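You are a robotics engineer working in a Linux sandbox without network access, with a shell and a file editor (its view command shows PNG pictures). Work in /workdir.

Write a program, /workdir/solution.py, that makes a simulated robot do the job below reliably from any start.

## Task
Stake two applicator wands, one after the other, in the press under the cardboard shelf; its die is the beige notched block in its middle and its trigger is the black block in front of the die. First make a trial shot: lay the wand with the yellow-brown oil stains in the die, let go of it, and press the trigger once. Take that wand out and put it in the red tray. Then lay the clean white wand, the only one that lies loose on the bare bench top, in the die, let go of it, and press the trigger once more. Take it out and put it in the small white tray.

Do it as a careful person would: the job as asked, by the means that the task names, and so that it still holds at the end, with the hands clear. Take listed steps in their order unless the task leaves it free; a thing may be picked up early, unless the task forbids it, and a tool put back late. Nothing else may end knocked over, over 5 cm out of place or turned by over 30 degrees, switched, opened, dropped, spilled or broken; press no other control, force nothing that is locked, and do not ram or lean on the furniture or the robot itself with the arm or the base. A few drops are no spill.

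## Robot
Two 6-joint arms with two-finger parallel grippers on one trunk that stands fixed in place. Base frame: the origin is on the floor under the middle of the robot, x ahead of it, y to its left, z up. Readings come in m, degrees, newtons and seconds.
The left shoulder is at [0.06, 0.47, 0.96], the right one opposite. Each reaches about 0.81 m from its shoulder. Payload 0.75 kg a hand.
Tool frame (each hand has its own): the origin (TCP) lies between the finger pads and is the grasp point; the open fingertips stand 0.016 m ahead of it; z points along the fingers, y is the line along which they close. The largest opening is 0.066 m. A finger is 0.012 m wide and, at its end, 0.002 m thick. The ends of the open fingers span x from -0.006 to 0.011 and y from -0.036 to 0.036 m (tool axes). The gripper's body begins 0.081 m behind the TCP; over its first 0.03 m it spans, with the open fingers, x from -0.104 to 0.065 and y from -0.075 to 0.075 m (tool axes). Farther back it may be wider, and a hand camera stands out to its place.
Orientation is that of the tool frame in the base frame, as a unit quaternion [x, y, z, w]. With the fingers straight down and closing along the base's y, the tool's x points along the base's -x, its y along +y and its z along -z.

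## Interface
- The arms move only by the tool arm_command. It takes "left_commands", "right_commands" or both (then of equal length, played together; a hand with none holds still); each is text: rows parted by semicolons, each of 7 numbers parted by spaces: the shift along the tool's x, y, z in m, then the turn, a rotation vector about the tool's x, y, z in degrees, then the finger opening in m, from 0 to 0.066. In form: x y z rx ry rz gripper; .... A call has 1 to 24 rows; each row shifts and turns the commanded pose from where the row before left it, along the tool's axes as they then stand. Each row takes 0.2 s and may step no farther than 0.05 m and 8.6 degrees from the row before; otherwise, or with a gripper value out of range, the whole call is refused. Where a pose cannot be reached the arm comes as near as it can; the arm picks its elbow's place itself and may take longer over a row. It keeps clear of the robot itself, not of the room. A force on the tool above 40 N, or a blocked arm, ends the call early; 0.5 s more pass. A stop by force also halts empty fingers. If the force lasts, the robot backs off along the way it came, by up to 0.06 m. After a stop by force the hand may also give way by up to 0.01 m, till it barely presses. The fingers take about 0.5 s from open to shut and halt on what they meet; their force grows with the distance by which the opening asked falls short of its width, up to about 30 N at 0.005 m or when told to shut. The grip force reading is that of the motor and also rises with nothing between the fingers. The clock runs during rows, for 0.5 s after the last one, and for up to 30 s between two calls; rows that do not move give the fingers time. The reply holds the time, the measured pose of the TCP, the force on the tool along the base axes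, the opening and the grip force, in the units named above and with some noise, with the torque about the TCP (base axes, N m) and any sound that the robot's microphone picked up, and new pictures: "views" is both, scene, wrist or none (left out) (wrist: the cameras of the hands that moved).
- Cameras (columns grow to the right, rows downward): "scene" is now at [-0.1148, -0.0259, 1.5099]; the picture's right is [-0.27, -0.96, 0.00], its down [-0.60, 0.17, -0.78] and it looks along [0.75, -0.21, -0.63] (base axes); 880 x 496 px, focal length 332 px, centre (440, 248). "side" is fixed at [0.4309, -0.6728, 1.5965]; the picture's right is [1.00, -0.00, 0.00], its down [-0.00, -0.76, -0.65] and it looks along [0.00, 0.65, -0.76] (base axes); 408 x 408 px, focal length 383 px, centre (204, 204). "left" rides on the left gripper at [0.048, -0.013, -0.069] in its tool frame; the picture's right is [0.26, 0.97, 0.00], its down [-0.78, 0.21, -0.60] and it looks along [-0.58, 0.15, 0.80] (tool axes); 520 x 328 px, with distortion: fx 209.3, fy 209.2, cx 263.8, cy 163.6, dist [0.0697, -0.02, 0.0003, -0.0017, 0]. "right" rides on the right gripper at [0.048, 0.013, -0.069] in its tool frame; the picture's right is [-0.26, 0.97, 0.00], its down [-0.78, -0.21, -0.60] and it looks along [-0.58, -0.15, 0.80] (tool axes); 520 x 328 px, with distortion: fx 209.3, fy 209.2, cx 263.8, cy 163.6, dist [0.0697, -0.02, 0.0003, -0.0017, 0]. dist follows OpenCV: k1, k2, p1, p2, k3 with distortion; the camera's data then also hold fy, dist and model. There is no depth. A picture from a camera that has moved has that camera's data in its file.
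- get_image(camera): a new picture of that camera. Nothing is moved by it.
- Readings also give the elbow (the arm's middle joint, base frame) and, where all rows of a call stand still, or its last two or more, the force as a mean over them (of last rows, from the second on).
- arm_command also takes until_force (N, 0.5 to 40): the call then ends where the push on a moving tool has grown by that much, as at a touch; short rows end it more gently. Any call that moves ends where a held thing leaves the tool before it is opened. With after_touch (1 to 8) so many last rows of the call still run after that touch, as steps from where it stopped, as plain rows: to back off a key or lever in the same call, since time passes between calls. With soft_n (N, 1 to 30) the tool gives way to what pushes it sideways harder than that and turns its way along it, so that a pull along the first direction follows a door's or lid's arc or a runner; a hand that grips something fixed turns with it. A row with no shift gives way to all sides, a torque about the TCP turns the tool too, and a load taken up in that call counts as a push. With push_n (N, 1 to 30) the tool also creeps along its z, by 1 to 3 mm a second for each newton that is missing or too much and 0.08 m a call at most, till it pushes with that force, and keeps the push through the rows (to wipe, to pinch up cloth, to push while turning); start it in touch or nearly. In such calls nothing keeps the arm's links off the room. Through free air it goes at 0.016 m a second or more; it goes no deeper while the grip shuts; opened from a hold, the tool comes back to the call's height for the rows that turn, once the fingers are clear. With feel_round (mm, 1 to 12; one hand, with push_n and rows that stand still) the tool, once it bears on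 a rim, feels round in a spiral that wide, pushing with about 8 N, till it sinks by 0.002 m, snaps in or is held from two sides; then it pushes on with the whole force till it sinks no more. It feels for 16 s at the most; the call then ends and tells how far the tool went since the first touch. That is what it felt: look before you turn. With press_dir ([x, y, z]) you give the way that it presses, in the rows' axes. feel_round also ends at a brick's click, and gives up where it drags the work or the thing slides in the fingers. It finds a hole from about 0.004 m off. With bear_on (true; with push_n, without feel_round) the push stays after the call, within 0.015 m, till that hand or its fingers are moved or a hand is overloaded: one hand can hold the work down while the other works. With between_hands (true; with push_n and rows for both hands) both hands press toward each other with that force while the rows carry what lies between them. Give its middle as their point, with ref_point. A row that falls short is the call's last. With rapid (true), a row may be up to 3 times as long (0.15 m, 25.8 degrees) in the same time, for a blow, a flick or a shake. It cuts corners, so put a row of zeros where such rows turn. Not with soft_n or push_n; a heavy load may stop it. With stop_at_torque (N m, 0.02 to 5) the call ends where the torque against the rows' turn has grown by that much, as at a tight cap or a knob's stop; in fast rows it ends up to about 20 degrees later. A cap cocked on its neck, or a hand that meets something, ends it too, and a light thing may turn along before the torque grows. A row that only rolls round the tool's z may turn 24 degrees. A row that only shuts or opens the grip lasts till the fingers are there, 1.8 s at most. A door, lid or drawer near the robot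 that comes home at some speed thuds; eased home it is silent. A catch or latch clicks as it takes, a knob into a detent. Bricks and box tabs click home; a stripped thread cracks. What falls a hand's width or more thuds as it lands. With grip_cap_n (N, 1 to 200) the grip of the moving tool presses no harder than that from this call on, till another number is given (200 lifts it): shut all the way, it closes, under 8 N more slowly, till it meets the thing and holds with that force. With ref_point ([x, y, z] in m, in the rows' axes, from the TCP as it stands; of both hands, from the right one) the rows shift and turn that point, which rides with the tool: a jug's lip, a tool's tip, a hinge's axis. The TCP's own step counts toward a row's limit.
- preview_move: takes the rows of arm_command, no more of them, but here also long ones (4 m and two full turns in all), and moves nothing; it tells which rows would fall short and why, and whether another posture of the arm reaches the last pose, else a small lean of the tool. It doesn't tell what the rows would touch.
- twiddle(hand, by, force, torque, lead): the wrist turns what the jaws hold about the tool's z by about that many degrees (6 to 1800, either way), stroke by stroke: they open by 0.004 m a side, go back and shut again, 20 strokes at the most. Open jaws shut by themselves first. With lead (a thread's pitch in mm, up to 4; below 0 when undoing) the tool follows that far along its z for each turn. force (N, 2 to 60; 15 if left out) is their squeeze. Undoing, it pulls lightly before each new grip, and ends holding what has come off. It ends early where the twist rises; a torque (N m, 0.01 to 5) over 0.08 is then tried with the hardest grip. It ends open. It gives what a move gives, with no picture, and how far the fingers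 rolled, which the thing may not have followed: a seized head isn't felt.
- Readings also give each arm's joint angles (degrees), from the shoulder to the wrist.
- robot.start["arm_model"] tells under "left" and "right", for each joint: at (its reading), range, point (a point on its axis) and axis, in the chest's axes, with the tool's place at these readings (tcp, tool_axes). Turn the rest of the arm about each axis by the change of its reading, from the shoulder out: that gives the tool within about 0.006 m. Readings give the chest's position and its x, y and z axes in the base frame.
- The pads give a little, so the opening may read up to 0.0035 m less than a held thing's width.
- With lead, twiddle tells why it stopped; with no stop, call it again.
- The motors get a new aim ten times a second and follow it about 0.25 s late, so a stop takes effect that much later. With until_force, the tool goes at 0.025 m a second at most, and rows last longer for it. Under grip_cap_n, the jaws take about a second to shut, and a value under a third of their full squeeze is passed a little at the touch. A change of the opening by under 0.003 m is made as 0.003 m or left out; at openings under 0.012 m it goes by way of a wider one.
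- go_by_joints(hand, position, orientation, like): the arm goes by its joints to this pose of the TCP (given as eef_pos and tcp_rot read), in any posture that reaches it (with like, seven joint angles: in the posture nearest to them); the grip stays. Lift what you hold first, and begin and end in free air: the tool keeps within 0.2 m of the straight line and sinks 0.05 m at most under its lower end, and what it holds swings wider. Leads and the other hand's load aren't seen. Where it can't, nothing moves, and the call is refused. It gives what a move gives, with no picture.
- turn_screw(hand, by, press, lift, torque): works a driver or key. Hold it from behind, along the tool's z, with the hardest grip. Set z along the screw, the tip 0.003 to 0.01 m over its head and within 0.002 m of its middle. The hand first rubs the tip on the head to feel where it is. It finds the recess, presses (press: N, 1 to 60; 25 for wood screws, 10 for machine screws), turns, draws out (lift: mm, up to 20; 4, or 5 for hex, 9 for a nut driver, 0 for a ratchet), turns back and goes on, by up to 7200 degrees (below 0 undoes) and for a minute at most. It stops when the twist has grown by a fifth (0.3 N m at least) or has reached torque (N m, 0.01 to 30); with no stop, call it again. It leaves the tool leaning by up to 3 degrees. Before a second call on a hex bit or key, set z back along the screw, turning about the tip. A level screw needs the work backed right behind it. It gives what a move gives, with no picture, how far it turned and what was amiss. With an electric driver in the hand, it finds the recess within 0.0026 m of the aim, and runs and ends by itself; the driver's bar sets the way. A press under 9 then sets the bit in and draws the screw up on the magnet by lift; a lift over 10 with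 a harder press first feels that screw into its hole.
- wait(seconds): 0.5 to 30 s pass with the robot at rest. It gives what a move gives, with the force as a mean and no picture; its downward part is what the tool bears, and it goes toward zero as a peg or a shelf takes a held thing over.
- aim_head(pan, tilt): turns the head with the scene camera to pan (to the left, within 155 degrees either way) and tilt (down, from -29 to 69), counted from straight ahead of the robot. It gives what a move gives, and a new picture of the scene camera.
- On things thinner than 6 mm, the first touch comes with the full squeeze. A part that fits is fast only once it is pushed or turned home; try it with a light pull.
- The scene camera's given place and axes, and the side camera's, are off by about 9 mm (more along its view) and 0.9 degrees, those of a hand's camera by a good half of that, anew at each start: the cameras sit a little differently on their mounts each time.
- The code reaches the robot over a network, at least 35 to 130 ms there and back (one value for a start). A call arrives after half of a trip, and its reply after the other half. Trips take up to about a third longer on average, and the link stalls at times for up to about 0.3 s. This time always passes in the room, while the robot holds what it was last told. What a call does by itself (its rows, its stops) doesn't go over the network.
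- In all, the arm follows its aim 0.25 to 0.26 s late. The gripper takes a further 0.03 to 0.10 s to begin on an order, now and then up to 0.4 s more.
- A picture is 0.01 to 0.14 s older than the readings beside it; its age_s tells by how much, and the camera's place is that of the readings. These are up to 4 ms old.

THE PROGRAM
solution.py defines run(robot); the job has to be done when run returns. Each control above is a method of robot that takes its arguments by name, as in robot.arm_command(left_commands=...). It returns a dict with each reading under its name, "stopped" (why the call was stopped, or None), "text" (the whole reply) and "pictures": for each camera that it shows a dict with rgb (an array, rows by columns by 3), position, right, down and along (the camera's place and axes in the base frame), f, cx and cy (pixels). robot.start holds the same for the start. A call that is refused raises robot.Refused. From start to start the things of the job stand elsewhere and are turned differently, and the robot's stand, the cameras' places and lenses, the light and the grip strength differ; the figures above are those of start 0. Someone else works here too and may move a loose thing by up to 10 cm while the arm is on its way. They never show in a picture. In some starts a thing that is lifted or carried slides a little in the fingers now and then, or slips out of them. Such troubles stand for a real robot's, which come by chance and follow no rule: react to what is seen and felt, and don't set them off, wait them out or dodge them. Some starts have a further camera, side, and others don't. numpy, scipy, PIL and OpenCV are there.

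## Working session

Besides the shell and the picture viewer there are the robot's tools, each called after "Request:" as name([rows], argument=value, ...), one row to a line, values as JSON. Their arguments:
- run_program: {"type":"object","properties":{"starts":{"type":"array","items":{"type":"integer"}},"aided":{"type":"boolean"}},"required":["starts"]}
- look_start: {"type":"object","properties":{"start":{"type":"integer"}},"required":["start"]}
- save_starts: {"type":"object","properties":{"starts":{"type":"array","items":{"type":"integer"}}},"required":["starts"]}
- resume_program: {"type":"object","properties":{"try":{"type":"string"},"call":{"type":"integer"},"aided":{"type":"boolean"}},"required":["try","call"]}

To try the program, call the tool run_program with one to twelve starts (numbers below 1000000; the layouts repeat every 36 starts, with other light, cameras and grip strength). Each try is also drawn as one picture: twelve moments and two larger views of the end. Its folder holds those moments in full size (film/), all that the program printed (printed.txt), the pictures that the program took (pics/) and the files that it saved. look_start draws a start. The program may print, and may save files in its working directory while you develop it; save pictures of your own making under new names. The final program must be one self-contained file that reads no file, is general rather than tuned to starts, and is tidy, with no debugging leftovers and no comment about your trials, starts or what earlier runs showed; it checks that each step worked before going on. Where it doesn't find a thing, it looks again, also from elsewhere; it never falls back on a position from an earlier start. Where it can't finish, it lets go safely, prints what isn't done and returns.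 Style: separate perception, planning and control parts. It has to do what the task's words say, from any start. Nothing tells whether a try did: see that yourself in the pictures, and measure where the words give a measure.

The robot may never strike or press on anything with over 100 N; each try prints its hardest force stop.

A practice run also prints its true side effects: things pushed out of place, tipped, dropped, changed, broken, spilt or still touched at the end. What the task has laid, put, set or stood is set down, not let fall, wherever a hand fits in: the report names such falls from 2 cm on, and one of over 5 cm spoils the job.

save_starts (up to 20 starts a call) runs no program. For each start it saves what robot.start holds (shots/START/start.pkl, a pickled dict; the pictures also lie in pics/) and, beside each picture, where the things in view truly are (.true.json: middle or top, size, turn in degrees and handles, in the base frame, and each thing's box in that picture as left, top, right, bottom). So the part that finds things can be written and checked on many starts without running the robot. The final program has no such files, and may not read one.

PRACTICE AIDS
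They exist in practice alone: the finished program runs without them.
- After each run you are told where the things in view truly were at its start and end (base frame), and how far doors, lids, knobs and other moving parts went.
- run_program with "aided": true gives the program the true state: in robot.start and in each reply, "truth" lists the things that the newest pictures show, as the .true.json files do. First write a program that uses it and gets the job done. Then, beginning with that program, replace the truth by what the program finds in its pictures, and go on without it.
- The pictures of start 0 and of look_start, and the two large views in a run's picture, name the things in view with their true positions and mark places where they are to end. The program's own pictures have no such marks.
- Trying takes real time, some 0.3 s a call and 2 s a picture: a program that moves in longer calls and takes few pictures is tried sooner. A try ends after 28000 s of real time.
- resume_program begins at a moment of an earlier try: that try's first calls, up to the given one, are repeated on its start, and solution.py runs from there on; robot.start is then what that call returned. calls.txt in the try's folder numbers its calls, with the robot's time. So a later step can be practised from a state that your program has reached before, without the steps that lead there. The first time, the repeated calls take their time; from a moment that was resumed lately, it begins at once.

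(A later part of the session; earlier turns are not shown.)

```bash
cd /workdir && cat mk.sh && ./mk.sh final && wc solution.py && python -m pyflakes solution.py; grep -n -i -E "debug|trial|start [0-9]|TODO|truth|run [0-9]" solution.py | head -40
```

```text
#!/bin/bash
cd /workdir; cat src/[1-5]_*.py > solution.py; [ "$1" = final ] || cat devwrap.py >> solution.py; [ -n "$2" ] && cat $2 >> solution.py; python3 -c "import solution" && python3 -m pyflakes solution.py 2>/dev/null; wc -l solution.py
1552 solution.py
 1552  9109 74768 solution.py
545:            def misses(trial):
546:                found = view.project(transform(self.seen(view, block, trial), points))
python3.13: No module named pyflakes
```

```bash
cd /workdir && sed -n 1,520p solution.py
```

```text
"""Stake two applicator wands in the press and sort them into their trays.

The parts, in order: geometry, perception, planning, control, the job.

Lengths are in metres and angles in radians unless said otherwise; poses are 4 x 4 matrices.
The station frame is fixed to the press: its origin lies on the bench top under the middle of
a laid wand's body, x runs along the die's notch towards the shelf, y to the left and z up.
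A wand's frame sits in the middle of its cap, with x towards the tip.
"""
import contextlib
import functools
import itertools
from collections import namedtuple

import cv2
import numpy as np
from numpy.linalg import inv, norm
from scipy.spatial.transform import Rotation

# ======================================================================================
# Geometry
# ======================================================================================
MM = 0.001
DEG = np.pi / 180
SHOULDER = {"left": np.array([0.06, 0.47, 0.96]), "right": np.array([0.06, -0.47, 0.96])}
UPPER_ARM, FOREARM, HAND = 0.3059, 0.3, 0.1997
WIDE_OPEN = 0.066


def frame(rotation=np.eye(3), position=(0, 0, 0)):
    pose = np.eye(4)
    pose[:3, :3], pose[:3, 3] = rotation, position
    return pose


def shift(x=0.0, y=0.0, z=0.0):
    return frame(position=(x, y, z))


def rot_x(angle):
    c, s = np.cos(angle), np.sin(angle)
    return np.array([[1, 0, 0], [0, c, -s], [0, s, c]])


def rot_y(angle):
    c, s = np.cos(angle), np.sin(angle)
    return np.array([[c, 0, s], [0, 1, 0], [-s, 0, c]])


def rot_z(angle):
    c, s = np.cos(angle), np.sin(angle)
    return np.array([[c, -s, 0], [s, c, 0], [0, 0, 1]])


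def nudge(step):
    """The pose of a shift (three numbers) and a rotation vector (three more)."""
    return frame(cv2.Rodrigues(np.array(step[3:], float))[0], step[:3])


def step_of(pose):
    return np.r_[pose[:3, 3], Rotation.from_matrix(pose[:3, :3]).as_rotvec()]


def transform(pose, points):
    return np.asarray(points) @ pose[:3, :3].T + pose[:3, 3]


def heading(pose):
    return np.arctan2(pose[1, 0], pose[0, 0])


def dip_of(pose):
    return -np.arcsin(pose[2, 0])


def level(pose):
    return frame(rot_z(heading(pose)), pose[:3, 3])


def attitude(yaw, pitch=0.0, roll=0.0):
    """Fingers down with the camera towards yaw, then pointing forward by pitch, left by roll."""
    return rot_z(yaw) @ rot_x(roll) @ rot_y(-pitch) @ np.diag([1.0, -1.0, -1.0])


def forward(side, joints):
    """The tool's pose in the base frame for azimuth, shoulder, elbow, roll, bend and spin."""
    upper = rot_z(joints[0]) @ rot_y(joints[1])
    fore = upper @ rot_y(joints[2])
    tool = fore @ rot_z(joints[3]) @ rot_y(joints[4]) @ rot_z(joints[5])
    return frame(tool, SHOULDER[side] + UPPER_ARM * upper[:, 2] + FOREARM * fore[:, 2]
                 + HAND * tool[:, 2])


def inverse(side, pose):
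    """The joint angles for a pose in the base frame; the elbow is straight if it is too far."""
    wrist = pose[:3, 3] - HAND * pose[:3, 2] - SHOULDER[side]
    reach = norm(wrist)
    cosine = (reach ** 2 - UPPER_ARM ** 2 - FOREARM ** 2) / (2 * UPPER_ARM * FOREARM)
    elbow = np.arccos(np.clip(cosine, -1, 1))
    azimuth = np.arctan2(wrist[1], wrist[0])
    shoulder = np.arccos(wrist[2] / reach) - np.arctan2(
        FOREARM * np.sin(elbow), UPPER_ARM + FOREARM * np.cos(elbow))
    hand = (rot_z(azimuth) @ rot_y(shoulder + elbow)).T @ pose[:3, :3]
    return np.array([azimuth, shoulder, elbow, np.arctan2(hand[1, 2], hand[0, 2]),
                     np.arccos(np.clip(hand[2, 2], -1, 1)), np.arctan2(hand[2, 1], -hand[2, 0])])


def read_pose(reply, side):
    return frame(Rotation.from_quat(reply[side + "_tcp_rot"]).as_matrix(), reply[side + "_eef_pos"])


# The shapes of the things. Boxes are given as x from, x to, y from, y to, z from, z to.
DIE = MM * np.array([
    [16.8, 34.9, 4.0, 24.5, 10.4, 51.0],
    [16.8, 34.9, -12.7, -4.0, 10.4, 51.0],
    [16.8, 34.9, -29.0, -17.2, 10.4, 51.0],
    [16.8, 34.9, -54.5, -34.6, 10.4, 51.0],
    [16.8, 34.9, -54.5, 24.5, 10.4, 44.1]])
TRIGGER = MM * np.array([-23.1, 1.5, -35.9, 12.0, 10.4, 37.0])
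BACK_STOP = MM * np.array([51.3, 57.1, -37.6, 5.7, 11.2, 66.0])
BRACKETS = MM * np.array([[4.5, 51.5, 62.4, 85.7, 12.1, 78.3], [4.5, 51.5, -115.9, -91.8, 12.1, 78.3]])
BASE_PLATE = MM * np.array([-37, 130, -172, 143, 0, 10.7])
WORKPLACE = np.vstack([DIE, TRIGGER, BACK_STOP, BRACKETS, BASE_PLATE, MM * np.array([
    [-65, 900, -1200, 1200, -60, 0],                                  # bench top
    [-27, 60, 62, 211, 0, 26], [-27, 60, -237, -92, 0, 26],           # feet and bolts
    [4, 72, 87, 211, 0, 70], [4, 72, -237, -115, 0, 70],              # cylinders
    [35, 75, 90, 141, 0, 125], [35, 75, -169, -120, 0, 125],          # air fittings
    [-20, 52, 203, 213, 0, 65], [-20, 52, -239, -229, 0, 65],         # guards
    [-20, 4, 120, 211, 0, 43], [-20, 4, -237, -150, 0, 43],
    [70, 432, -270, 340, 121, 150], [105, 432, -265, 315, 146, 260],  # loose shelf and its load
    [72, 432, -237, 204, 0, 125], [72, 432, 204, 296, 0, 65],         # under the shelf
    [225, 300, -355, -265, 0, 70],                                    # air valve
    [-18, 18, 402, 438, 0, 27], [60, 210, 450, 550, 0, 42],           # odds and ends
    [-30, 125, 550, 700, 0, 190]])])                                  # fan

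CAP_RADIUS, CAP_HALF = 9 * MM, 10.5 * MM
STEM_PROFILE = MM * np.array([[10.5, 2.5], [43.5, 2.35], [51.5, 2.25], [59.5, 1.85], [64.8, 1.1]])  # x, radius
WAND_TIP = 65.5 * MM
WAND_LEAN = 6.3 * DEG  # a loose wand lies either level or leaning this much on its tip
TRAY_FLOOR = 3 * MM

FINGER_END = 15.7 * MM                  # tool z of the fingers' ends
FINGER_SPAN = (-1.2 * MM, 8.5 * MM)     # tool x of the ends' lower and upper corner
FINGER_FLARE = (-0.36, 0.2)             # how those two edges run out in x, per length
FINGER_GAPE, FINGER_SWELL = 0.1, 0.44   # how the inner and the outer face run out in y
FINGER_THICKNESS = 2 * MM


def floor_under(points):
    """The height of the bench or of what stands on it under each point; -1 beyond the bench."""
    boxes = WORKPLACE[WORKPLACE[:, 4] < 0.1]
    places = points[..., None, :2]
    over = ((places > boxes[:, 0:4:2]) & (places < boxes[:, 1:4:2])).all(-1)
    return np.where(over, boxes[:, 5], -1).max(-1)


# ======================================================================================
# Perception: outlines of known shapes are fitted to the edges in the hand cameras' pictures
# ======================================================================================
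def along(start, end, spacing):
    """Points on a straight edge, without its ends, each with the edge's direction."""
    start, run = np.array(start), np.subtract(end, start)
    count = max(2, int(norm(run) / spacing))
    share = (np.arange(count) + 1) / (count + 1)
    return np.c_[start + np.outer(share, run), np.tile(run / norm(run), (count, 1))]


class Shape:
    """A thing's edges as an eye sees them, and how they show in a picture."""
    contrast = 10.0  # the slope of a clear edge
    tolerance = 0.8  # how many pixels an edge may be off
    signed = False   # whether each edge has its brighter side on its right
    level = 0.0      # the height of the plane in which the shape is searched for


class BlockShape(Shape):
    """A body made of boxes."""

    def __init__(self, boxes):
        self.low, self.high = boxes[:, 0::2], boxes[:, 1::2]
        self.level = np.median(self.high[:, 2])
        edges = []
        for box, axis in itertools.product(boxes.reshape(-1, 3, 2), range(3)):
            across = [a for a in range(3) if a != axis]
            sides = list(itertools.product((0, 1), repeat=2))
            probes = np.zeros((4, 3))
            probes[:, across] = (np.array(sides) - 0.5) * 0.2 * MM
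            for side in sides:
                ends = box.T.copy()
                ends[:, across] = box[across, side]
                edge = along(*ends, np.ptp(box, axis=1).min() / 15 + MM)
                near = edge[:, None, None, :3] + probes[:, None]
                filled = ((near > self.low) & (near < self.high)).all(3).any(2).sum(1)
                edges.append(edge[filled % 2 == 1])
        self.all_edges = np.vstack(edges)

    def edges(self, eye):
        points = self.all_edges[:, None, :3]
        cuts = np.array([self.low + 2e-5 - points, self.high - 2e-5 - points]) / (eye - points)
        enter, leave = cuts.min(0).max(2), cuts.max(0).min(2)
        return self.all_edges[~((enter < leave) & (leave > 0)).any(1)]


class WandShape(Shape):
    """A cup-like cap with a thin stem and a pointed tip. The outline has the wand on its left."""
    contrast = 4.5

    def __init__(self, swell=0.0, tolerance=Shape.tolerance):
        self.stem, self.tolerance = STEM_PROFILE + (0, swell), tolerance

    def edges(self, eye):
        facing, distance = np.arctan2(eye[2], eye[1]), np.hypot(eye[1], eye[2])

        def surface(x, radius, turn):
            return x, radius * np.cos(facing + turn), radius * np.sin(facing + turn)

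        def outline(profile):
            lines = []
            for sign, piece in itertools.product((1, -1), zip(profile, profile[1:])):
                ends = [surface(x, r, sign * np.arccos(min(r / distance, 1))) for x, r in piece]
                lines.append(along(*ends[::sign], 1.5 * MM))
            return np.vstack(lines)

        edges = [outline([(-CAP_HALF + MM, CAP_RADIUS), (CAP_HALF, CAP_RADIUS)])]
        for x in (-CAP_HALF, CAP_HALF):
            whole = eye[0] / x > 1
            turns = np.arange(-175, 180, 10) * DEG if whole else np.arange(-65, 70, 10) * DEG
            rim = np.array([surface(x, CAP_RADIUS, t) + surface(0, -np.sign(x), t + np.pi / 2) for t in turns])
            edges.append(rim[np.abs(turns) < 155 * DEG] if x > 0 else rim)
        stem = outline(self.stem)
        edges.append(stem[stem[:, 0] > CAP_HALF + max(CAP_HALF - eye[0], 0) * CAP_RADIUS / distance])
        edges.append(np.tile(surface(WAND_TIP, 0, 0) + surface(0, 1, np.pi / 2), (3, 1)))
        return np.vstack(edges)

    @staticmethod
    def hulls():
        """Clouds of points round the cap and round the stem."""
        ring = np.array([(0, np.cos(t), np.sin(t)) for t in np.arange(0, 360, 30) * DEG])
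        cap = [ring * CAP_RADIUS + (x, 0, 0) for x in (-CAP_HALF, 0, CAP_HALF)]
        stem = [ring[::3] * np.interp(x, *STEM_PROFILE.T) + (x, 0, 0)
                for x in np.linspace(CAP_HALF, WAND_TIP, 12)]
        return [np.vstack(cap), np.vstack(stem)]


class TrayShape(Shape):
    """An open tray, known by its rim: by the outer edge, or by both edges if the rim is bright."""
    contrast = 5.0
    tolerance = 1.3

    def __init__(self, name, length, width, height, bright):
        self.name, self.half, self.level, self.signed = name, np.array([length, width]) / 2, height, bright
        sides = []
        for inset, sense in [(0.1 * MM, -1), (3 * MM, 1)][:1 + bright]:
            corners = [np.r_[(self.half - inset) * corner, height]
                       for corner in ((1, 1), (-1, 1), (-1, -1), (1, -1))[::sense]]
            sides += [along(corners[k - 1], corners[k], 4 * MM)[2:-2] for k in range(4)]
        self.rim = np.vstack(sides)

    def edges(self, eye):
        return self.rim


class FingerShape(Shape):
    """The two fingers at some opening, in the tool frame."""
    contrast = 8.0
    level = FINGER_END

    def __init__(self, opening):
        self.opening = opening

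    def corner(self, upper, outer, back):
        """A corner of the cross section of the finger on the +y side, that far from its end."""
        y = FINGER_THICKNESS + FINGER_SWELL * back if outer else FINGER_GAPE * back
        return np.array([FINGER_SPAN[upper] + FINGER_FLARE[upper] * back, self.opening / 2 + y,
                         FINGER_END - back])

    def edges(self, eye):
        one = np.vstack([along(self.corner(1, 1, 0), self.corner(1, 1, 28 * MM), MM),
                         along(self.corner(1, 0, 0), self.corner(0, 0, 0), MM / 2),
                         along(self.corner(0, 0, 0), self.corner(0, 0, 35 * MM), MM)])
        return np.vstack([one, one * (1, -1, 1, 1, -1, 1)])

    def hulls(self, backs=(0, 20 * MM, 40 * MM, 60 * MM)):
        one = np.array([self.corner(*k) for k in itertools.product((0, 1), (0, 1), backs)])
        return [one, one * (1, -1, 1)]


BRIGHT_AND_YELLOW = np.array([[0.4, 2.4], [0.4, 1.2], [0.4, -3.6]])
PRESS = BlockShape(np.vstack([DIE, TRIGGER, BACK_STOP, BRACKETS]))
WAND = WandShape()
HELD_WAND = WandShape(0.13 * MM, 1.3)  # close up and over a darker ground, the stem looks thicker
SLIDES = [frame(rot_y(sag * DEG)) for sag in (-24, -12, 12, 24)] + [shift(-7 * MM), shift(7 * MM)]
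RED_TRAY = TrayShape("red tray", 0.150, 0.110, 0.035, bright=False)
WHITE_TRAY = TrayShape("white tray", 0.125, 0.080, 0.020, bright=True)


def in_sight(shape, eye):
    """A shape's edge points as an eye sees them, thinned out where they look crowded."""
    edges = shape.edges(eye)
    rays = edges[:, :3] - eye
    spread = norm(np.cross(rays, edges[:, 3:]), axis=1) / norm(rays, axis=1)
    return edges[np.diff(np.floor(np.cumsum(np.minimum(spread * 1.2, 1))), prepend=0) > 0]


def flatten(shape, rotation, eye, cell):
    """Some edge points of a turned shape, with the cells and normals (as complex numbers)
    at which the eye sees them against the shape's level plane."""
    edges = in_sight(shape, eye @ rotation)
    edges = edges[::1 + len(edges) // 130]
    flat = []
    for points in (edges[:, :3], edges[:, :3] + 1e-4 * edges[:, 3:]):
        rays = points @ rotation.T - eye
        flat.append((eye + rays * ((shape.level - eye[2]) / rays[:, 2:]))[:, :2] / cell)
    normals = np.exp(1j * np.angle((flat[1] - flat[0]) @ (1j, -1)))
    return edges, flat[0].clip(-250, 250).round().astype(int), np.complex64(normals)


def edge_match(edges, slopes):
    """How well the picture's slopes (by edge point, place and colour) lie across an outline."""
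    return (slopes.real ** 2 - slopes.imag ** 2).mean(0).sum(1)


def wand_match(edges, slopes):
    """How well both a cap and a stem stand out on all sides: at all, and alike as brighter, yellower or darker."""
    askew = np.abs(slopes.imag)
    alike = np.concatenate([slopes.real - askew, -slopes.real[..., :1] - askew[..., :1]], 2)
    contrasts = np.concatenate([alike, (np.abs(slopes.real) - askew).max(2, keepdims=True)], 2)

    def stands_out(*parts):
        means = np.array([contrasts[part].sum(0) / max(part.sum(), 1) for part in parts])
        worst = (0.75 * means.min(0) + 0.25 * means.mean(0)).clip(0)
        return (worst[:, :-1].max(1) + worst[:, -1]) / 2

    x, lengthwise, side = edges[:, 0], np.abs(edges[:, 3]) > 0.5, edges[:, 3] > 0
    cap, stem = lengthwise & (x < CAP_HALF), lengthwise & (x > CAP_HALF) & (x < 50 * MM)
    rear = ~lengthwise & (x < 0) & (edges[:, 2] > 0)
    return np.sqrt(stands_out(cap & side, cap & ~side, rear) * stands_out(stem & side, stem & ~side))


def spread(extent, step):
    """Values from -extent to extent, about a step apart."""
    count = round(extent / step)
    return np.linspace(-extent, extent, 2 * count + 1) if count else np.zeros(1)


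def gradients(image, blur):
    smooth = cv2.GaussianBlur(image.astype(np.float32), (0, 0), blur)
    return cv2.Sobel(smooth, -1, 1, 0) / 8, cv2.Sobel(smooth, -1, 0, 1) / 8


def sample(image, pixels):
    pixels = pixels.astype(np.float32)
    return cv2.remap(image, pixels[..., 0], pixels[..., 1], cv2.INTER_CUBIC,
                     borderMode=cv2.BORDER_REPLICATE)


class View:
    """A hand camera's picture with the readings that go with it. Poses here are the camera's."""

    def __init__(self, reply, side):
        data = reply["pictures"][side]
        self.rgb = np.asarray(data["rgb"])
        self.focal = np.array([data["f"], data.get("fy", data["f"])])
        self.centre = np.array([data["cx"], data["cy"]])
        self.lens = data.get("dist", np.zeros(5))
        self.joints = inverse(side, read_pose(reply, side))
        self.fingers = FingerShape(reply[side + "_opening"])
        self.slopes = gradients(self.rgb @ BRIGHT_AND_YELLOW, 1.0)
        self.glare = cv2.erode(np.float32(self.rgb.mean(2) > 250), np.ones((3, 3)))
        self.hidden = np.zeros(self.rgb.shape[:2], np.uint8)

    def project(self, points):
        x, y = np.moveaxis(points[..., :2] / np.maximum(points[..., 2:], MM), -1, 0).clip(-4, 4)
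        k1, k2, p1, p2 = self.lens[:4]
        r2 = np.minimum(x * x + y * y, 3)
        gain = 1 + r2 * (k1 + r2 * k2)
        return np.stack([x * gain + 2 * p1 * x * y + p2 * (r2 + 2 * x * x),
                         y * gain + 2 * p2 * x * y + p1 * (r2 + 2 * y * y)], -1) * self.focal + self.centre

    def cover(self, shape, pose):
        """Leave out what this shape hides."""
        for hull in shape.hulls():
            outline = cv2.convexHull(self.project(transform(pose, hull)).round().astype(np.int32))
            cv2.fillConvexPoly(self.hidden, outline, 1)
            cv2.polylines(self.hidden, [outline], True, 1, 5)

    def shows(self, points, unhidden=True):
        pixels = self.project(points).round().astype(int)
        inside = ((pixels > 2) & (pixels < np.subtract(self.rgb.shape[1::-1], 3))).all(-1)
        return inside & ~(unhidden & self.hidden[pixels[..., 1] * inside, pixels[..., 0] * inside].astype(bool))

    def colours(self, points):
        return sample(self.rgb, self.project(points)[None])[0].astype(float)

    def outline(self, shape, pose):
        """A shape's edge points that are in sight, their pixels, and the normals there."""
        edges = in_sight(shape, inv(pose)[:3, 3])
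        edges = edges[self.shows(transform(pose, edges[:, :3]))]
        pixels = self.project(transform(pose, edges[:, :3]))
        runs = self.project(transform(pose, edges[:, :3] + 1e-4 * edges[:, 3:])) - pixels
        return edges[:, :3], pixels, runs[:, ::-1] * (-1, 1) / (norm(runs, axis=1)[:, None] + 1e-12)

    def share(self, shape, pose):
        """How much of a shape's outline is in the picture and not hidden."""
        return self.shows(transform(pose, in_sight(shape, inv(pose)[:3, 3])[:, :3])).mean()

    def snap(self, shape, pixels, normals, radius):
        """The picture's nearest clear edge along each normal, and how clear it is (0 to 1)."""
        if not len(pixels):
            return pixels, np.zeros(0)
        steps = np.arange(-radius - 0.25, radius + 0.3, 0.25)
        lines = pixels[:, None] + normals[:, None] * steps[:, None]
        du, dv = (sample(slope, lines) for slope in self.slopes)
        nu, nv = normals.T[:, :, None, None]
        across, askew = du * nu + dv * nv, du * nv - dv * nu
        if shape.signed:
            across, askew = across[..., :1].clip(0), askew[..., :1]
        across, askew = norm(across, axis=2), norm(askew, axis=2)
        peak = (across[:, 1:-1] >= across[:, 2:]) & (across[:, 1:-1] > across[:, :-2])
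        strength = np.pad(np.where(peak, (across - askew)[:, 1:-1], 0), ((0, 0), (1, 1)))
        best = np.argmax(np.minimum(strength, 2 * shape.contrast) * np.exp(-(steps / radius) ** 2), 1)
        rows = np.arange(len(pixels))
        return lines[rows, best], np.clip((strength[rows, best] - 1) / (shape.contrast - 1), 0, 1)

    def search(self, shape, pose, span, turns=(0.0,), lifts=(0.0,), count=1, match=edge_match,
               allowed=None):
        """The scores and poses of the best matches among shifts in the shape's plane, turns, lifts."""
        tiles = np.ceil(np.divide(span, 0.25 * norm(pose[:3, 3]))).astype(int)
        half = np.divide(span, tiles)
        found = []
        for i, j, lift in itertools.product(*(range(1 - n, n, 2) for n in tiles), lifts):
            found += self._search_tile(shape, pose, np.r_[half * (i, j), lift], half, turns, match, allowed)
        chosen = []
        for score, place in sorted(found, key=lambda item: -item[0]):
            if len(chosen) < count and all(norm(place[:2, 3] - other[:2, 3]) > 10 * MM
                                           or place[:3, 0] @ other[:3, 0] < 0.8 for _, other in chosen):
                chosen.append((score, place))
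        return [(score, pose @ place) for score, place in chosen]

    def _search_tile(self, shape, pose, middle, half, turns, match, allowed):
        """Slide the outline over a part of the picture that is redrawn as from above."""
        eye = inv(pose)[:3, 3] - middle
        if transform(pose, middle)[2] < 0.4 * norm(eye):
            return []
        cell = norm(eye) / self.focal[0]
        outlines = [flatten(shape, rot_z(turn), eye, cell) for turn in turns]
        rim = max(np.abs(cells).max() for _, cells, _ in outlines) + 1
        xs, ys = (np.arange(-n, n + 1) * cell for n in (half / cell + rim + 1).astype(int))
        plane = np.stack(np.broadcast_arrays(xs, ys[:, None], shape.level), -1) + middle
        places = plane[rim:-rim:2, rim:-rim:2] - (0, 0, shape.level)
        usable = self.shows(transform(pose, places), False) & (allowed is None or allowed(places))
        if not usable.any():
            return []
        points = transform(pose, plane)
        dx, dy = gradients(sample(self.rgb, self.project(points)) @ BRIGHT_AND_YELLOW, 1.3)
        gain = self.shows(points)[..., None] / np.sqrt(dx * dx + dy * dy + 10)
        field = np.complex64((dx + 1j * dy) * gain)
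        rows, columns = 2 * np.array(np.nonzero(usable)) + rim
        found = []
        for turn, (edge_points, cells, normals) in zip(turns, outlines):
            slopes = field[rows + cells[:, 1:], columns + cells[:, :1]] * normals.conj()[:, None, None]
            scores = match(edge_points, slopes)
            found.append((scores.max(), frame(rot_z(turn), places[usable][scores.argmax()])))
        return found


Fit = namedtuple("Fit", "quality state covariance anchors")
OFFSETS, SWAY, MOUNT, STATION, LYING, HELD = (slice(k, k + 6) for k in range(0, 36, 6))
SWAY_SPREAD = 0.25 * DEG
GLARE_CREDIT = 0.45  # an edge that is lost in glare speaks neither for a fit nor against it


def best_of(fits):
    return max(fits, key=lambda fit: fit.quality, default=Fit(0.0, None, None, None))


class Estimator:
    """A Kalman filter for one arm and what its camera sees.

    Its state holds the errors of the joint readings (a lasting part, and a sway that changes
    with the posture) and small corrections to four anchor poses: the camera's mount on the
    tool, the station in the base frame, a thing that lies in the station, and a held wand.
    """

    def __init__(self, side, start):
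        self.side = side
        self.state, self.covariance = np.zeros(36), np.eye(36)
        self.covariance[OFFSETS, OFFSETS] = np.diag(np.array([1.2, 1.2, 1.2, 2.5, 2.5, 3.5]) * DEG) ** 2
        self.covariance[SWAY, SWAY] = np.eye(6) * SWAY_SPREAD ** 2
        self.anchors = {block.start: np.eye(4) for block in (MOUNT, STATION, LYING, HELD)}
        self.last_joints = inverse(side, read_pose(start, side))
        data = start["pictures"][side]
        axes = Rotation.from_matrix(np.array([data["right"], data["down"], data["along"]]).T)
        self.set(MOUNT, inv(read_pose(start, side)) @ frame(axes.as_matrix(), data["position"]),
                 (5, 5, 5, 0.4, 0.4, 0.4))

    def set(self, block, pose, spread):
        """Begin anew for one pose; the spread is in millimetres and degrees, in its own axes."""
        self.anchors = {**self.anchors, block.start: pose}
        self.state, self.covariance = self.state.copy(), self.covariance.copy()
        self.state[block] = self.covariance[block] = self.covariance[:, block] = 0
        self.covariance[block, block] = np.diag(np.multiply(spread, [MM] * 3 + [DEG] * 3)) ** 2

    def pose(self, block, state=None):
        return self.anchors[block.start] @ nudge((self.state if state is None else state)[block])

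    def tool(self, joints, state=None):
        """Where the tool truly is in the station at these joint readings."""
        state = self.state if state is None else state
        return inv(self.pose(STATION, state)) @ forward(self.side, joints + state[OFFSETS] + state[SWAY])

    def joints(self, tool):
        """The joint readings that put the tool at this pose in the station."""
        return inverse(self.side, self.pose(STATION) @ tool) - self.state[OFFSETS] - self.state[SWAY]

    def seen(self, view, block, state=None):
        """The pose in the camera of the fingers (MOUNT), the press (STATION) or a thing."""
        camera = self.pose(MOUNT, state)
        if block in (STATION, LYING):
            camera = self.tool(view.joints, state) @ camera
```

Request:
run_program(starts=[50004,50015,50017,50026,50035,50042])

```text
start 50004: the program ran to its end; ended at 511 s after 276 calls; force stops 0; side effects: none; picture: runs/032_start50004/film.png
truly, at the start (base frame, m): oil-stained wand middle [0.465, -0.347, 0.759], turned 0.0 degrees; middle press die top [0.485, -0.043, 0.787], turned -90.0 degrees; middle press trigger middle [0.474, -0.055, 0.785], slid to -0.0 (shut 0.0, open 0.003); reject tray middle [0.594, -0.346, 0.767], turned 159.0 degrees; applicator wand middle [0.495, 0.266, 0.759], turned -71.0 degrees; weighing tray middle [0.6, 0.335, 0.76], turned 0.0 degrees; flocked tip middle [0.461, 0.255, 0.759], turned -71.0 degrees; staking pin middle [0.511, -0.122, 0.796], slid to -0.0 (shut 0.0, open 0.006); masking tape roll middle [0.604, 0.208, 0.803], turned -20.0 degrees; wide tape roll middle [0.603, 0.206, 0.772], turned -70.0 degrees; square bottle cap middle [0.485, 0.377, 0.763], turned -42.0 degrees;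 wand stem middle [0.696, 0.119, 0.905], turned 128.0 degrees; wand stem middle [0.694, 0.095, 0.905], turned -72.0 degrees; wand stem middle [0.708, 0.069, 0.905], turned 118.0 degrees; wand stem middle [0.696, 0.002, 0.905], turned 146.0 degrees; wand stem middle [0.752, 0.047, 0.905], turned 86.0 degrees
truly, at the end (base frame, m): oil-stained wand middle [0.61, -0.361, 0.762], turned -151.0 degrees; middle press die top [0.485, -0.043, 0.787], turned -90.0 degrees; middle press trigger middle [0.474, -0.055, 0.785], slid to -0.0 (shut 0.0, open 0.003); reject tray middle [0.594, -0.346, 0.767], turned 159.0 degrees; applicator wand middle [0.584, 0.344, 0.763], turned 90.0 degrees; weighing tray middle [0.6, 0.335, 0.76], turned 0.0 degrees; square bottle cap middle [0.485, 0.377, 0.763], turned -42.0 degrees; masking tape roll middle [0.604, 0.208, 0.803], turned -20.0 degrees; wide tape roll middle [0.603, 0.206, 0.772], turned -70.0 degrees; staking pin middle [0.511, 0.011, 0.796], slid to -0.0 (shut 0.0, open 0.006); flocked tip middle [0.619, 0.345, 0.763], turned 89.0 degrees; wand stem middle [0.696, 0.119, 0.905], turned 128.0 degrees; fan head middle [0.542, 0.572, 0.878], turned to -0.0 degrees (shut 0.0, open 45.0); fan rotor middle [0.542, 0.578, 0.88], turned to 0.0 degrees (shut 0.0, open 360.0); wand stem middle [0.694, 0.095, 0.905], turned -72.0 degrees; tissue pack middle [0.617, 0.452, 0.767], turned -8.0 degrees
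truly, parts that move: middle press trigger slides from 0 (shut) to 3 (open) mm: -0 at the start, -0 to 3 on the way, -0 at the end; staking pin slides from 0 (shut) to 6 (open) mm: -0 at the start, -0 to 4.9 on the way, -0 at the end; fan head turns from 0 (shut) to 45 (open) degrees: -0 at the start, -0 to -0 on the way, -0 at the end; fan rotor turns from 0 (shut) to 360 (open) degrees: 0 at the start, 0 to 0 on the way, 0 at the end; middle press air lever turns from 90 (shut) to 0 (open) degrees: 0 at the start, 0 to 0 on the way, 0 at the end; fan switch slides from 0 (shut) to 12 (open) mm: 0 at the start, 0 to 0 on the way, 0 at the end
both wands are staked and in their trays

start 50015: the program ran to its end; ended at 525 s after 278 calls; force stops 0; side effects: none; picture: runs/032_start50015/film.png
truly, at the start (base frame, m): oil-stained wand middle [0.515, -0.397, 0.759], turned 0.0 degrees; middle press die top [0.535, -0.093, 0.787], turned -90.0 degrees; middle press trigger middle [0.524, -0.105, 0.785], slid to -0.0 (shut 0.0, open 0.003); reject tray middle [0.612, -0.439, 0.767], turned 84.0 degrees; applicator wand middle [0.545, 0.216, 0.759], turned -71.0 degrees; weighing tray middle [0.65, 0.285, 0.76], turned 0.0 degrees; staking pin middle [0.561, -0.172, 0.796], slid to -0.0 (shut 0.0, open 0.006)
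truly, at the end (base frame, m): oil-stained wand middle [0.598, -0.438, 0.763], turned 85.0 degrees; middle press die top [0.535, -0.093, 0.787], turned -90.0 degrees; middle press trigger middle [0.524, -0.105, 0.785], slid to -0.0 (shut 0.0, open 0.003); reject tray middle [0.612, -0.439, 0.767], turned 84.0 degrees; applicator wand middle [0.634, 0.291, 0.762], turned 95.0 degrees; weighing tray middle [0.65, 0.285, 0.76], turned 0.0 degrees; square bottle cap middle [0.535, 0.327, 0.763], turned -42.0 degrees; masking tape roll middle [0.654, 0.158, 0.803], turned -20.0 degrees; wide tape roll middle [0.653, 0.156, 0.772], turned -70.0 degrees; staking pin middle [0.561, -0.039, 0.796], slid to -0.0 (shut 0.0, open 0.006); flocked tip middle [0.669, 0.291, 0.758], turned 95.0 degrees; fan head middle [0.592, 0.522, 0.878], turned to -0.0 degrees (shut 0.0, open 45.0); wand stem middle [0.746, 0.069, 0.905], turned 128.0 degrees; fan rotor middle [0.592, 0.528, 0.88], turned to 0.0 degrees (shut 0.0, open 360.0); tissue pack middle [0.667, 0.402, 0.767], turned -8.0 degrees; wand stem middle [0.744, 0.045, 0.905], turned -72.0 degrees
truly, parts that move: middle press trigger slides from 0 (shut) to 3 (open) mm: -0 at the start, -0 to 2.5 on the way, -0 at the end; staking pin slides from 0 (shut) to 6 (open) mm: -0 at the start, -0 to 4.9 on the way, -0 at the end; fan head turns from 0 (shut) to 45 (open) degrees: -0 at the start, -0 to -0 on the way, -0 at the end; fan rotor turns from 0 (shut) to 360 (open) degrees: 0 at the start, 0 to 0 on the way, 0 at the end; middle press air lever turns from 90 (shut) to 0 (open) degrees: 0 at the start, 0 to 0 on the way, 0 at the end; fan switch slides from 0 (shut) to 12 (open) mm: 0 at the start, 0 to 0 on the way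, 0 at the end
both wands are staked and in their trays

start 50017: the program ran to its end; ended at 551 s after 307 calls; force stops 0; side effects: none; picture: runs/032_start50017/film.png
truly, at the start (base frame, m): oil-stained wand middle [0.515, -0.397, 0.759], turned 0.0 degrees; middle press die top [0.535, -0.093, 0.787], turned -90.0 degrees; middle press trigger middle [0.524, -0.105, 0.785], slid to -0.0 (shut 0.0, open 0.003); reject tray middle [0.627, -0.394, 0.767], turned -1.0 degrees; applicator wand middle [0.545, 0.216, 0.759], turned -71.0 degrees; weighing tray middle [0.65, 0.285, 0.76], turned 0.0 degrees; flocked tip middle [0.511, 0.205, 0.759], turned -71.0 degrees; staking pin middle [0.561, -0.172, 0.796], slid to -0.0 (shut 0.0, open 0.006); square bottle cap middle [0.535, 0.327, 0.763], turned -42.0 degrees; masking tape roll middle [0.654, 0.158, 0.803], turned -20.0 degrees; wide tape roll middle [0.653, 0.156, 0.772], turned -70.0 degrees; wand stem middle [0.746, 0.069, 0.905], turned 128.0 degrees; wand stem middle [0.758, 0.019, 0.905], turned 118.0 degrees; wand stem middle [0.744, 0.045, 0.905], turned -72.0 degrees; wand stem middle [0.746, -0.048, 0.905], turned 146.0 degrees
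truly, at the end (base frame, m): oil-stained wand middle [0.61, -0.404, 0.762], turned 111.0 degrees; middle press die top [0.535, -0.093, 0.787], turned -90.0 degrees; middle press trigger middle [0.524, -0.105, 0.785], slid to -0.0 (shut 0.0, open 0.003); reject tray middle [0.627, -0.394, 0.767], turned -1.0 degrees; applicator wand middle [0.63, 0.287, 0.763], turned 87.0 degrees; weighing tray middle [0.649, 0.283, 0.76], turned 0.0 degrees; square bottle cap middle [0.535, 0.327, 0.763], turned -42.0 degrees; masking tape roll middle [0.654, 0.158, 0.803], turned -20.0 degrees; wide tape roll middle [0.653, 0.156, 0.772], turned -70.0 degrees; staking pin middle [0.561, -0.039, 0.796], slid to -0.0 (shut 0.0, open 0.006); flocked tip middle [0.665, 0.285, 0.763], turned 87.0 degrees; wand stem middle [0.746, 0.069, 0.905], turned 128.0 degrees; fan head middle [0.592, 0.522, 0.878], turned to -0.0 degrees (shut 0.0, open 45.0); fan rotor middle [0.592, 0.528, 0.88], turned to 0.0 degrees (shut 0.0, open 360.0); wand stem middle [0.744, 0.045, 0.905], turned -72.0 degrees; tissue pack middle [0.667, 0.402, 0.767], turned -8.0 degrees
truly, parts that move: middle press trigger slides from 0 (shut) to 3 (open) mm: -0 at the start, -0 to 2.9 on the way, -0 at the end; staking pin slides from 0 (shut) to 6 (open) mm: -0 at the start, -0 to 4.9 on the way, -0 at the end; fan head turns from 0 (shut) to 45 (open) degrees: -0 at the start, -0 to -0 on the way, -0 at the end; fan rotor turns from 0 (shut) to 360 (open) degrees: 0 at the start, 0 to 0 on the way, 0 at the end; middle press air lever turns from 90 (shut) to 0 (open) degrees: 0 at the start, 0 to 0 on the way, 0 at the end; fan switch slides from 0 (shut) to 12 (open) mm: 0 at the start, 0 to 0 on the way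, 0 at the end
both wands are staked and in their trays

start 50026: the program ran to its end; ended at 496 s after 276 calls; force stops 0; side effects: none; picture: runs/032_start50026/film.png
truly, at the start (base frame, m): oil-stained wand middle [0.515, -0.347, 0.759], turned 0.0 degrees; middle press die top [0.535, -0.043, 0.787], turned -90.0 degrees; middle press trigger middle [0.524, -0.055, 0.785], slid to -0.0 (shut 0.0, open 0.003); reject tray middle [0.609, -0.352, 0.767], turned -77.0 degrees; applicator wand middle [0.545, 0.266, 0.759], turned -71.0 degrees; weighing tray middle [0.65, 0.335, 0.76], turned 0.0 degrees; staking pin middle [0.561, -0.122, 0.796], slid to -0.0 (shut 0.0, open 0.006); flocked tip middle [0.515, -0.382, 0.759], turned 0.0 degrees; wand stem middle [0.746, 0.002, 0.905], turned 146.0 degrees
truly, at the end (base frame, m): oil-stained wand middle [0.6, -0.369, 0.763], turned 94.0 degrees; middle press die top [0.535, -0.043, 0.787], turned -90.0 degrees; middle press trigger middle [0.524, -0.055, 0.785], slid to -0.0 (shut 0.0, open 0.003); reject tray middle [0.609, -0.352, 0.767], turned -77.0 degrees; applicator wand middle [0.635, 0.341, 0.762], turned 109.0 degrees; weighing tray middle [0.65, 0.335, 0.76], turned 0.0 degrees; square bottle cap middle [0.535, 0.377, 0.763], turned -42.0 degrees; masking tape roll middle [0.654, 0.208, 0.803], turned -20.0 degrees; wide tape roll middle [0.653, 0.206, 0.772], turned -70.0 degrees; staking pin middle [0.561, 0.011, 0.796], slid to -0.0 (shut 0.0, open 0.006); flocked tip middle [0.67, 0.341, 0.758], turned 109.0 degrees; wand stem middle [0.746, 0.119, 0.905], turned 128.0 degrees; fan head middle [0.592, 0.572, 0.878], turned to -0.0 degrees (shut 0.0, open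 45.0); fan rotor middle [0.592, 0.578, 0.88], turned to 0.0 degrees (shut 0.0, open 360.0); tissue pack middle [0.667, 0.452, 0.767], turned -8.0 degrees; wand stem middle [0.744, 0.095, 0.905], turned -72.0 degrees
truly, parts that move: middle press trigger slides from 0 (shut) to 3 (open) mm: -0 at the start, -0 to 2.1 on the way, -0 at the end; staking pin slides from 0 (shut) to 6 (open) mm: -0 at the start, -0 to 4.9 on the way, -0 at the end; fan head turns from 0 (shut) to 45 (open) degrees: -0 at the start, -0 to -0 on the way, -0 at the end; fan rotor turns from 0 (shut) to 360 (open) degrees: 0 at the start, 0 to 0 on the way, 0 at the end; middle press air lever turns from 90 (shut) to 0 (open) degrees: 0 at the start, 0 to 0 on the way, 0 at the end; fan switch slides from 0 (shut) to 12 (open) mm: 0 at the start, 0 to 0 on the way, 0 at the end
both wands are staked and in their trays

start 50035: the program ran to its end; ended at 516 s after 279 calls; force stops 0; side effects: none; picture: runs/032_start50035/film.png
truly, at the start (base frame, m): oil-stained wand middle [0.515, -0.397, 0.759], turned 0.0 degrees; middle press die top [0.535, -0.093, 0.787], turned -90.0 degrees; middle press trigger middle [0.524, -0.105, 0.785], slid to -0.0 (shut 0.0, open 0.003); reject tray middle [0.644, -0.401, 0.767], turned 146.0 degrees; applicator wand middle [0.545, 0.216, 0.759], turned -71.0 degrees; weighing tray middle [0.65, 0.285, 0.76], turned 0.0 degrees; staking pin middle [0.561, -0.039, 0.796], slid to -0.0 (shut 0.0, open 0.006); flocked tip middle [0.511, 0.205, 0.759], turned -71.0 degrees; masking tape roll middle [0.654, 0.158, 0.803], turned -20.0 degrees; wide tape roll middle [0.653, 0.156, 0.772], turned -70.0 degrees; square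 bottle cap middle [0.535, 0.327, 0.763], turned -42.0 degrees; wand stem middle [0.746, 0.069, 0.905], turned 128.0 degrees; wand stem middle [0.758, 0.019, 0.905], turned 118.0 degrees; wand stem middle [0.746, -0.048, 0.905], turned 146.0 degrees; wand stem middle [0.744, 0.045, 0.905], turned -72.0 degrees; wand stem middle [0.771, -0.049, 0.905], turned 178.0 degrees
truly, at the end (base frame, m): oil-stained wand middle [0.661, -0.419, 0.763], turned 172.0 degrees; middle press die top [0.535, -0.093, 0.787], turned -90.0 degrees; middle press trigger middle [0.524, -0.105, 0.785], slid to -0.0 (shut 0.0, open 0.003); reject tray middle [0.644, -0.401, 0.767], turned 146.0 degrees; applicator wand middle [0.631, 0.294, 0.763], turned 91.0 degrees; weighing tray middle [0.655, 0.285, 0.76], turned 0.0 degrees; square bottle cap middle [0.535, 0.327, 0.763], turned -42.0 degrees; masking tape roll middle [0.654, 0.158, 0.803], turned -20.0 degrees; wide tape roll middle [0.653, 0.156, 0.772], turned -70.0 degrees; staking pin middle [0.561, -0.039, 0.796], slid to -0.0 (shut 0.0, open 0.006); flocked tip middle [0.666, 0.295, 0.763], turned 88.0 degrees; fan head middle [0.592, 0.522, 0.878], turned to -0.0 degrees (shut 0.0, open 45.0); wand stem middle [0.746, 0.069, 0.905], turned 128.0 degrees; fan rotor middle [0.592, 0.528, 0.88], turned to 0.0 degrees (shut 0.0, open 360.0); tissue pack middle [0.667, 0.402, 0.767], turned -8.0 degrees; wand stem middle [0.744, 0.045, 0.905], turned -72.0 degrees
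truly, parts that move: middle press trigger slides from 0 (shut) to 3 (open) mm: -0 at the start, -0 to 2.7 on the way, -0 at the end; staking pin slides from 0 (shut) to 6 (open) mm: -0 at the start, -0 to 4.9 on the way, -0 at the end; fan head turns from 0 (shut) to 45 (open) degrees: -0 at the start, -0 to -0 on the way, -0 at the end; fan rotor turns from 0 (shut) to 360 (open) degrees: 0 at the start, 0 to 0 on the way, 0 at the end; middle press air lever turns from 90 (shut) to 0 (open) degrees: 0 at the start, 0 to 0 on the way, 0 at the end; fan switch slides from 0 (shut) to 12 (open) mm: 0 at the start, 0 to 0 on the way, 0 at the end
both wands are staked and in their trays

start 50042: the program ran to its end; ended at 528 s after 323 calls; force stops 0; side effects: none; picture: runs/032_start50042/film.png
truly, at the start (base frame, m): oil-stained wand middle [0.515, -0.347, 0.759], turned 0.0 degrees; middle press die top [0.535, -0.043, 0.787], turned -90.0 degrees; middle press trigger middle [0.524, -0.055, 0.785], slid to -0.0 (shut 0.0, open 0.003); reject tray middle [0.647, -0.484, 0.767], turned 63.0 degrees; applicator wand middle [0.544, 0.266, 0.759], turned -71.0 degrees; weighing tray middle [0.65, 0.335, 0.76], turned 0.0 degrees; staking pin middle [0.561, 0.011, 0.796], slid to -0.0 (shut 0.0, open 0.006); flocked tip middle [0.511, 0.255, 0.759], turned -71.0 degrees; staking pin middle [0.561, -0.122, 0.796], slid to -0.0 (shut 0.0, open 0.006); masking tape roll middle [0.654, 0.208, 0.803], turned -20.0 degrees; wide tape roll middle [0.653, 0.206, 0.772], turned -70.0 degrees; wand stem middle [0.746, 0.119, 0.905], turned 128.0 degrees; wand stem middle [0.758, 0.07, 0.905], turned 118.0 degrees; square bottle cap middle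 [0.535, 0.377, 0.763], turned -42.0 degrees; wand stem middle [0.746, 0.002, 0.905], turned 146.0 degrees; wand stem middle [0.744, 0.095, 0.905], turned -72.0 degrees
truly, at the end (base frame, m): middle press die top [0.535, -0.043, 0.787], turned -90.0 degrees; middle press trigger middle [0.524, -0.055, 0.785], slid to -0.0 (shut 0.0, open 0.003); reject tray middle [0.647, -0.484, 0.767], turned 63.0 degrees; applicator wand middle [0.634, 0.343, 0.762], turned 110.0 degrees; weighing tray middle [0.65, 0.335, 0.76], turned 0.0 degrees; square bottle cap middle [0.535, 0.377, 0.763], turned -42.0 degrees; masking tape roll middle [0.654, 0.208, 0.803], turned -20.0 degrees; staking pin middle [0.561, -0.122, 0.796], slid to -0.0 (shut 0.0, open 0.006); wide tape roll middle [0.653, 0.206, 0.772], turned -70.0 degrees; staking pin middle [0.561, 0.011, 0.796], slid to -0.0 (shut 0.0, open 0.006); flocked tip middle [0.669, 0.344, 0.758], turned 110.0 degrees; fan head middle [0.592, 0.572, 0.878], turned to -0.0 degrees (shut 0.0, open 45.0); wand stem middle [0.746, 0.119, 0.905], turned 128.0 degrees; fan rotor middle [0.592, 0.578, 0.88], turned to 0.0 degrees (shut 0.0, open 360.0); tissue pack middle [0.667, 0.452, 0.767], turned -8.0 degrees; wand stem middle [0.744, 0.095, 0.905], turned -72.0 degrees
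truly, parts that move: middle press trigger slides from 0 (shut) to 3 (open) mm: -0 at the start, -0 to 2 on the way, -0 at the end; staking pin slides from 0 (shut) to 6 (open) mm: -0 at the start, -0 to 4.9 on the way, -0 at the end; fan head turns from 0 (shut) to 45 (open) degrees: -0 at the start, -0 to -0 on the way, -0 at the end; fan rotor turns from 0 (shut) to 360 (open) degrees: 0 at the start, 0 to 0 on the way, 0 at the end; middle press air lever turns from 90 (shut) to 0 (open) degrees: 0 at the start, 0 to 0 on the way, 0 at the end; fan switch slides from 0 (shut) to 12 (open) mm: 0 at the start, 0 to 0 on the way, 0 at the end; stapler arm turns from 0 (shut) to 9 (open) degrees: -0 at the start, -0 to -0 on the way, -0 at the end
both wands are staked and in their trays
```

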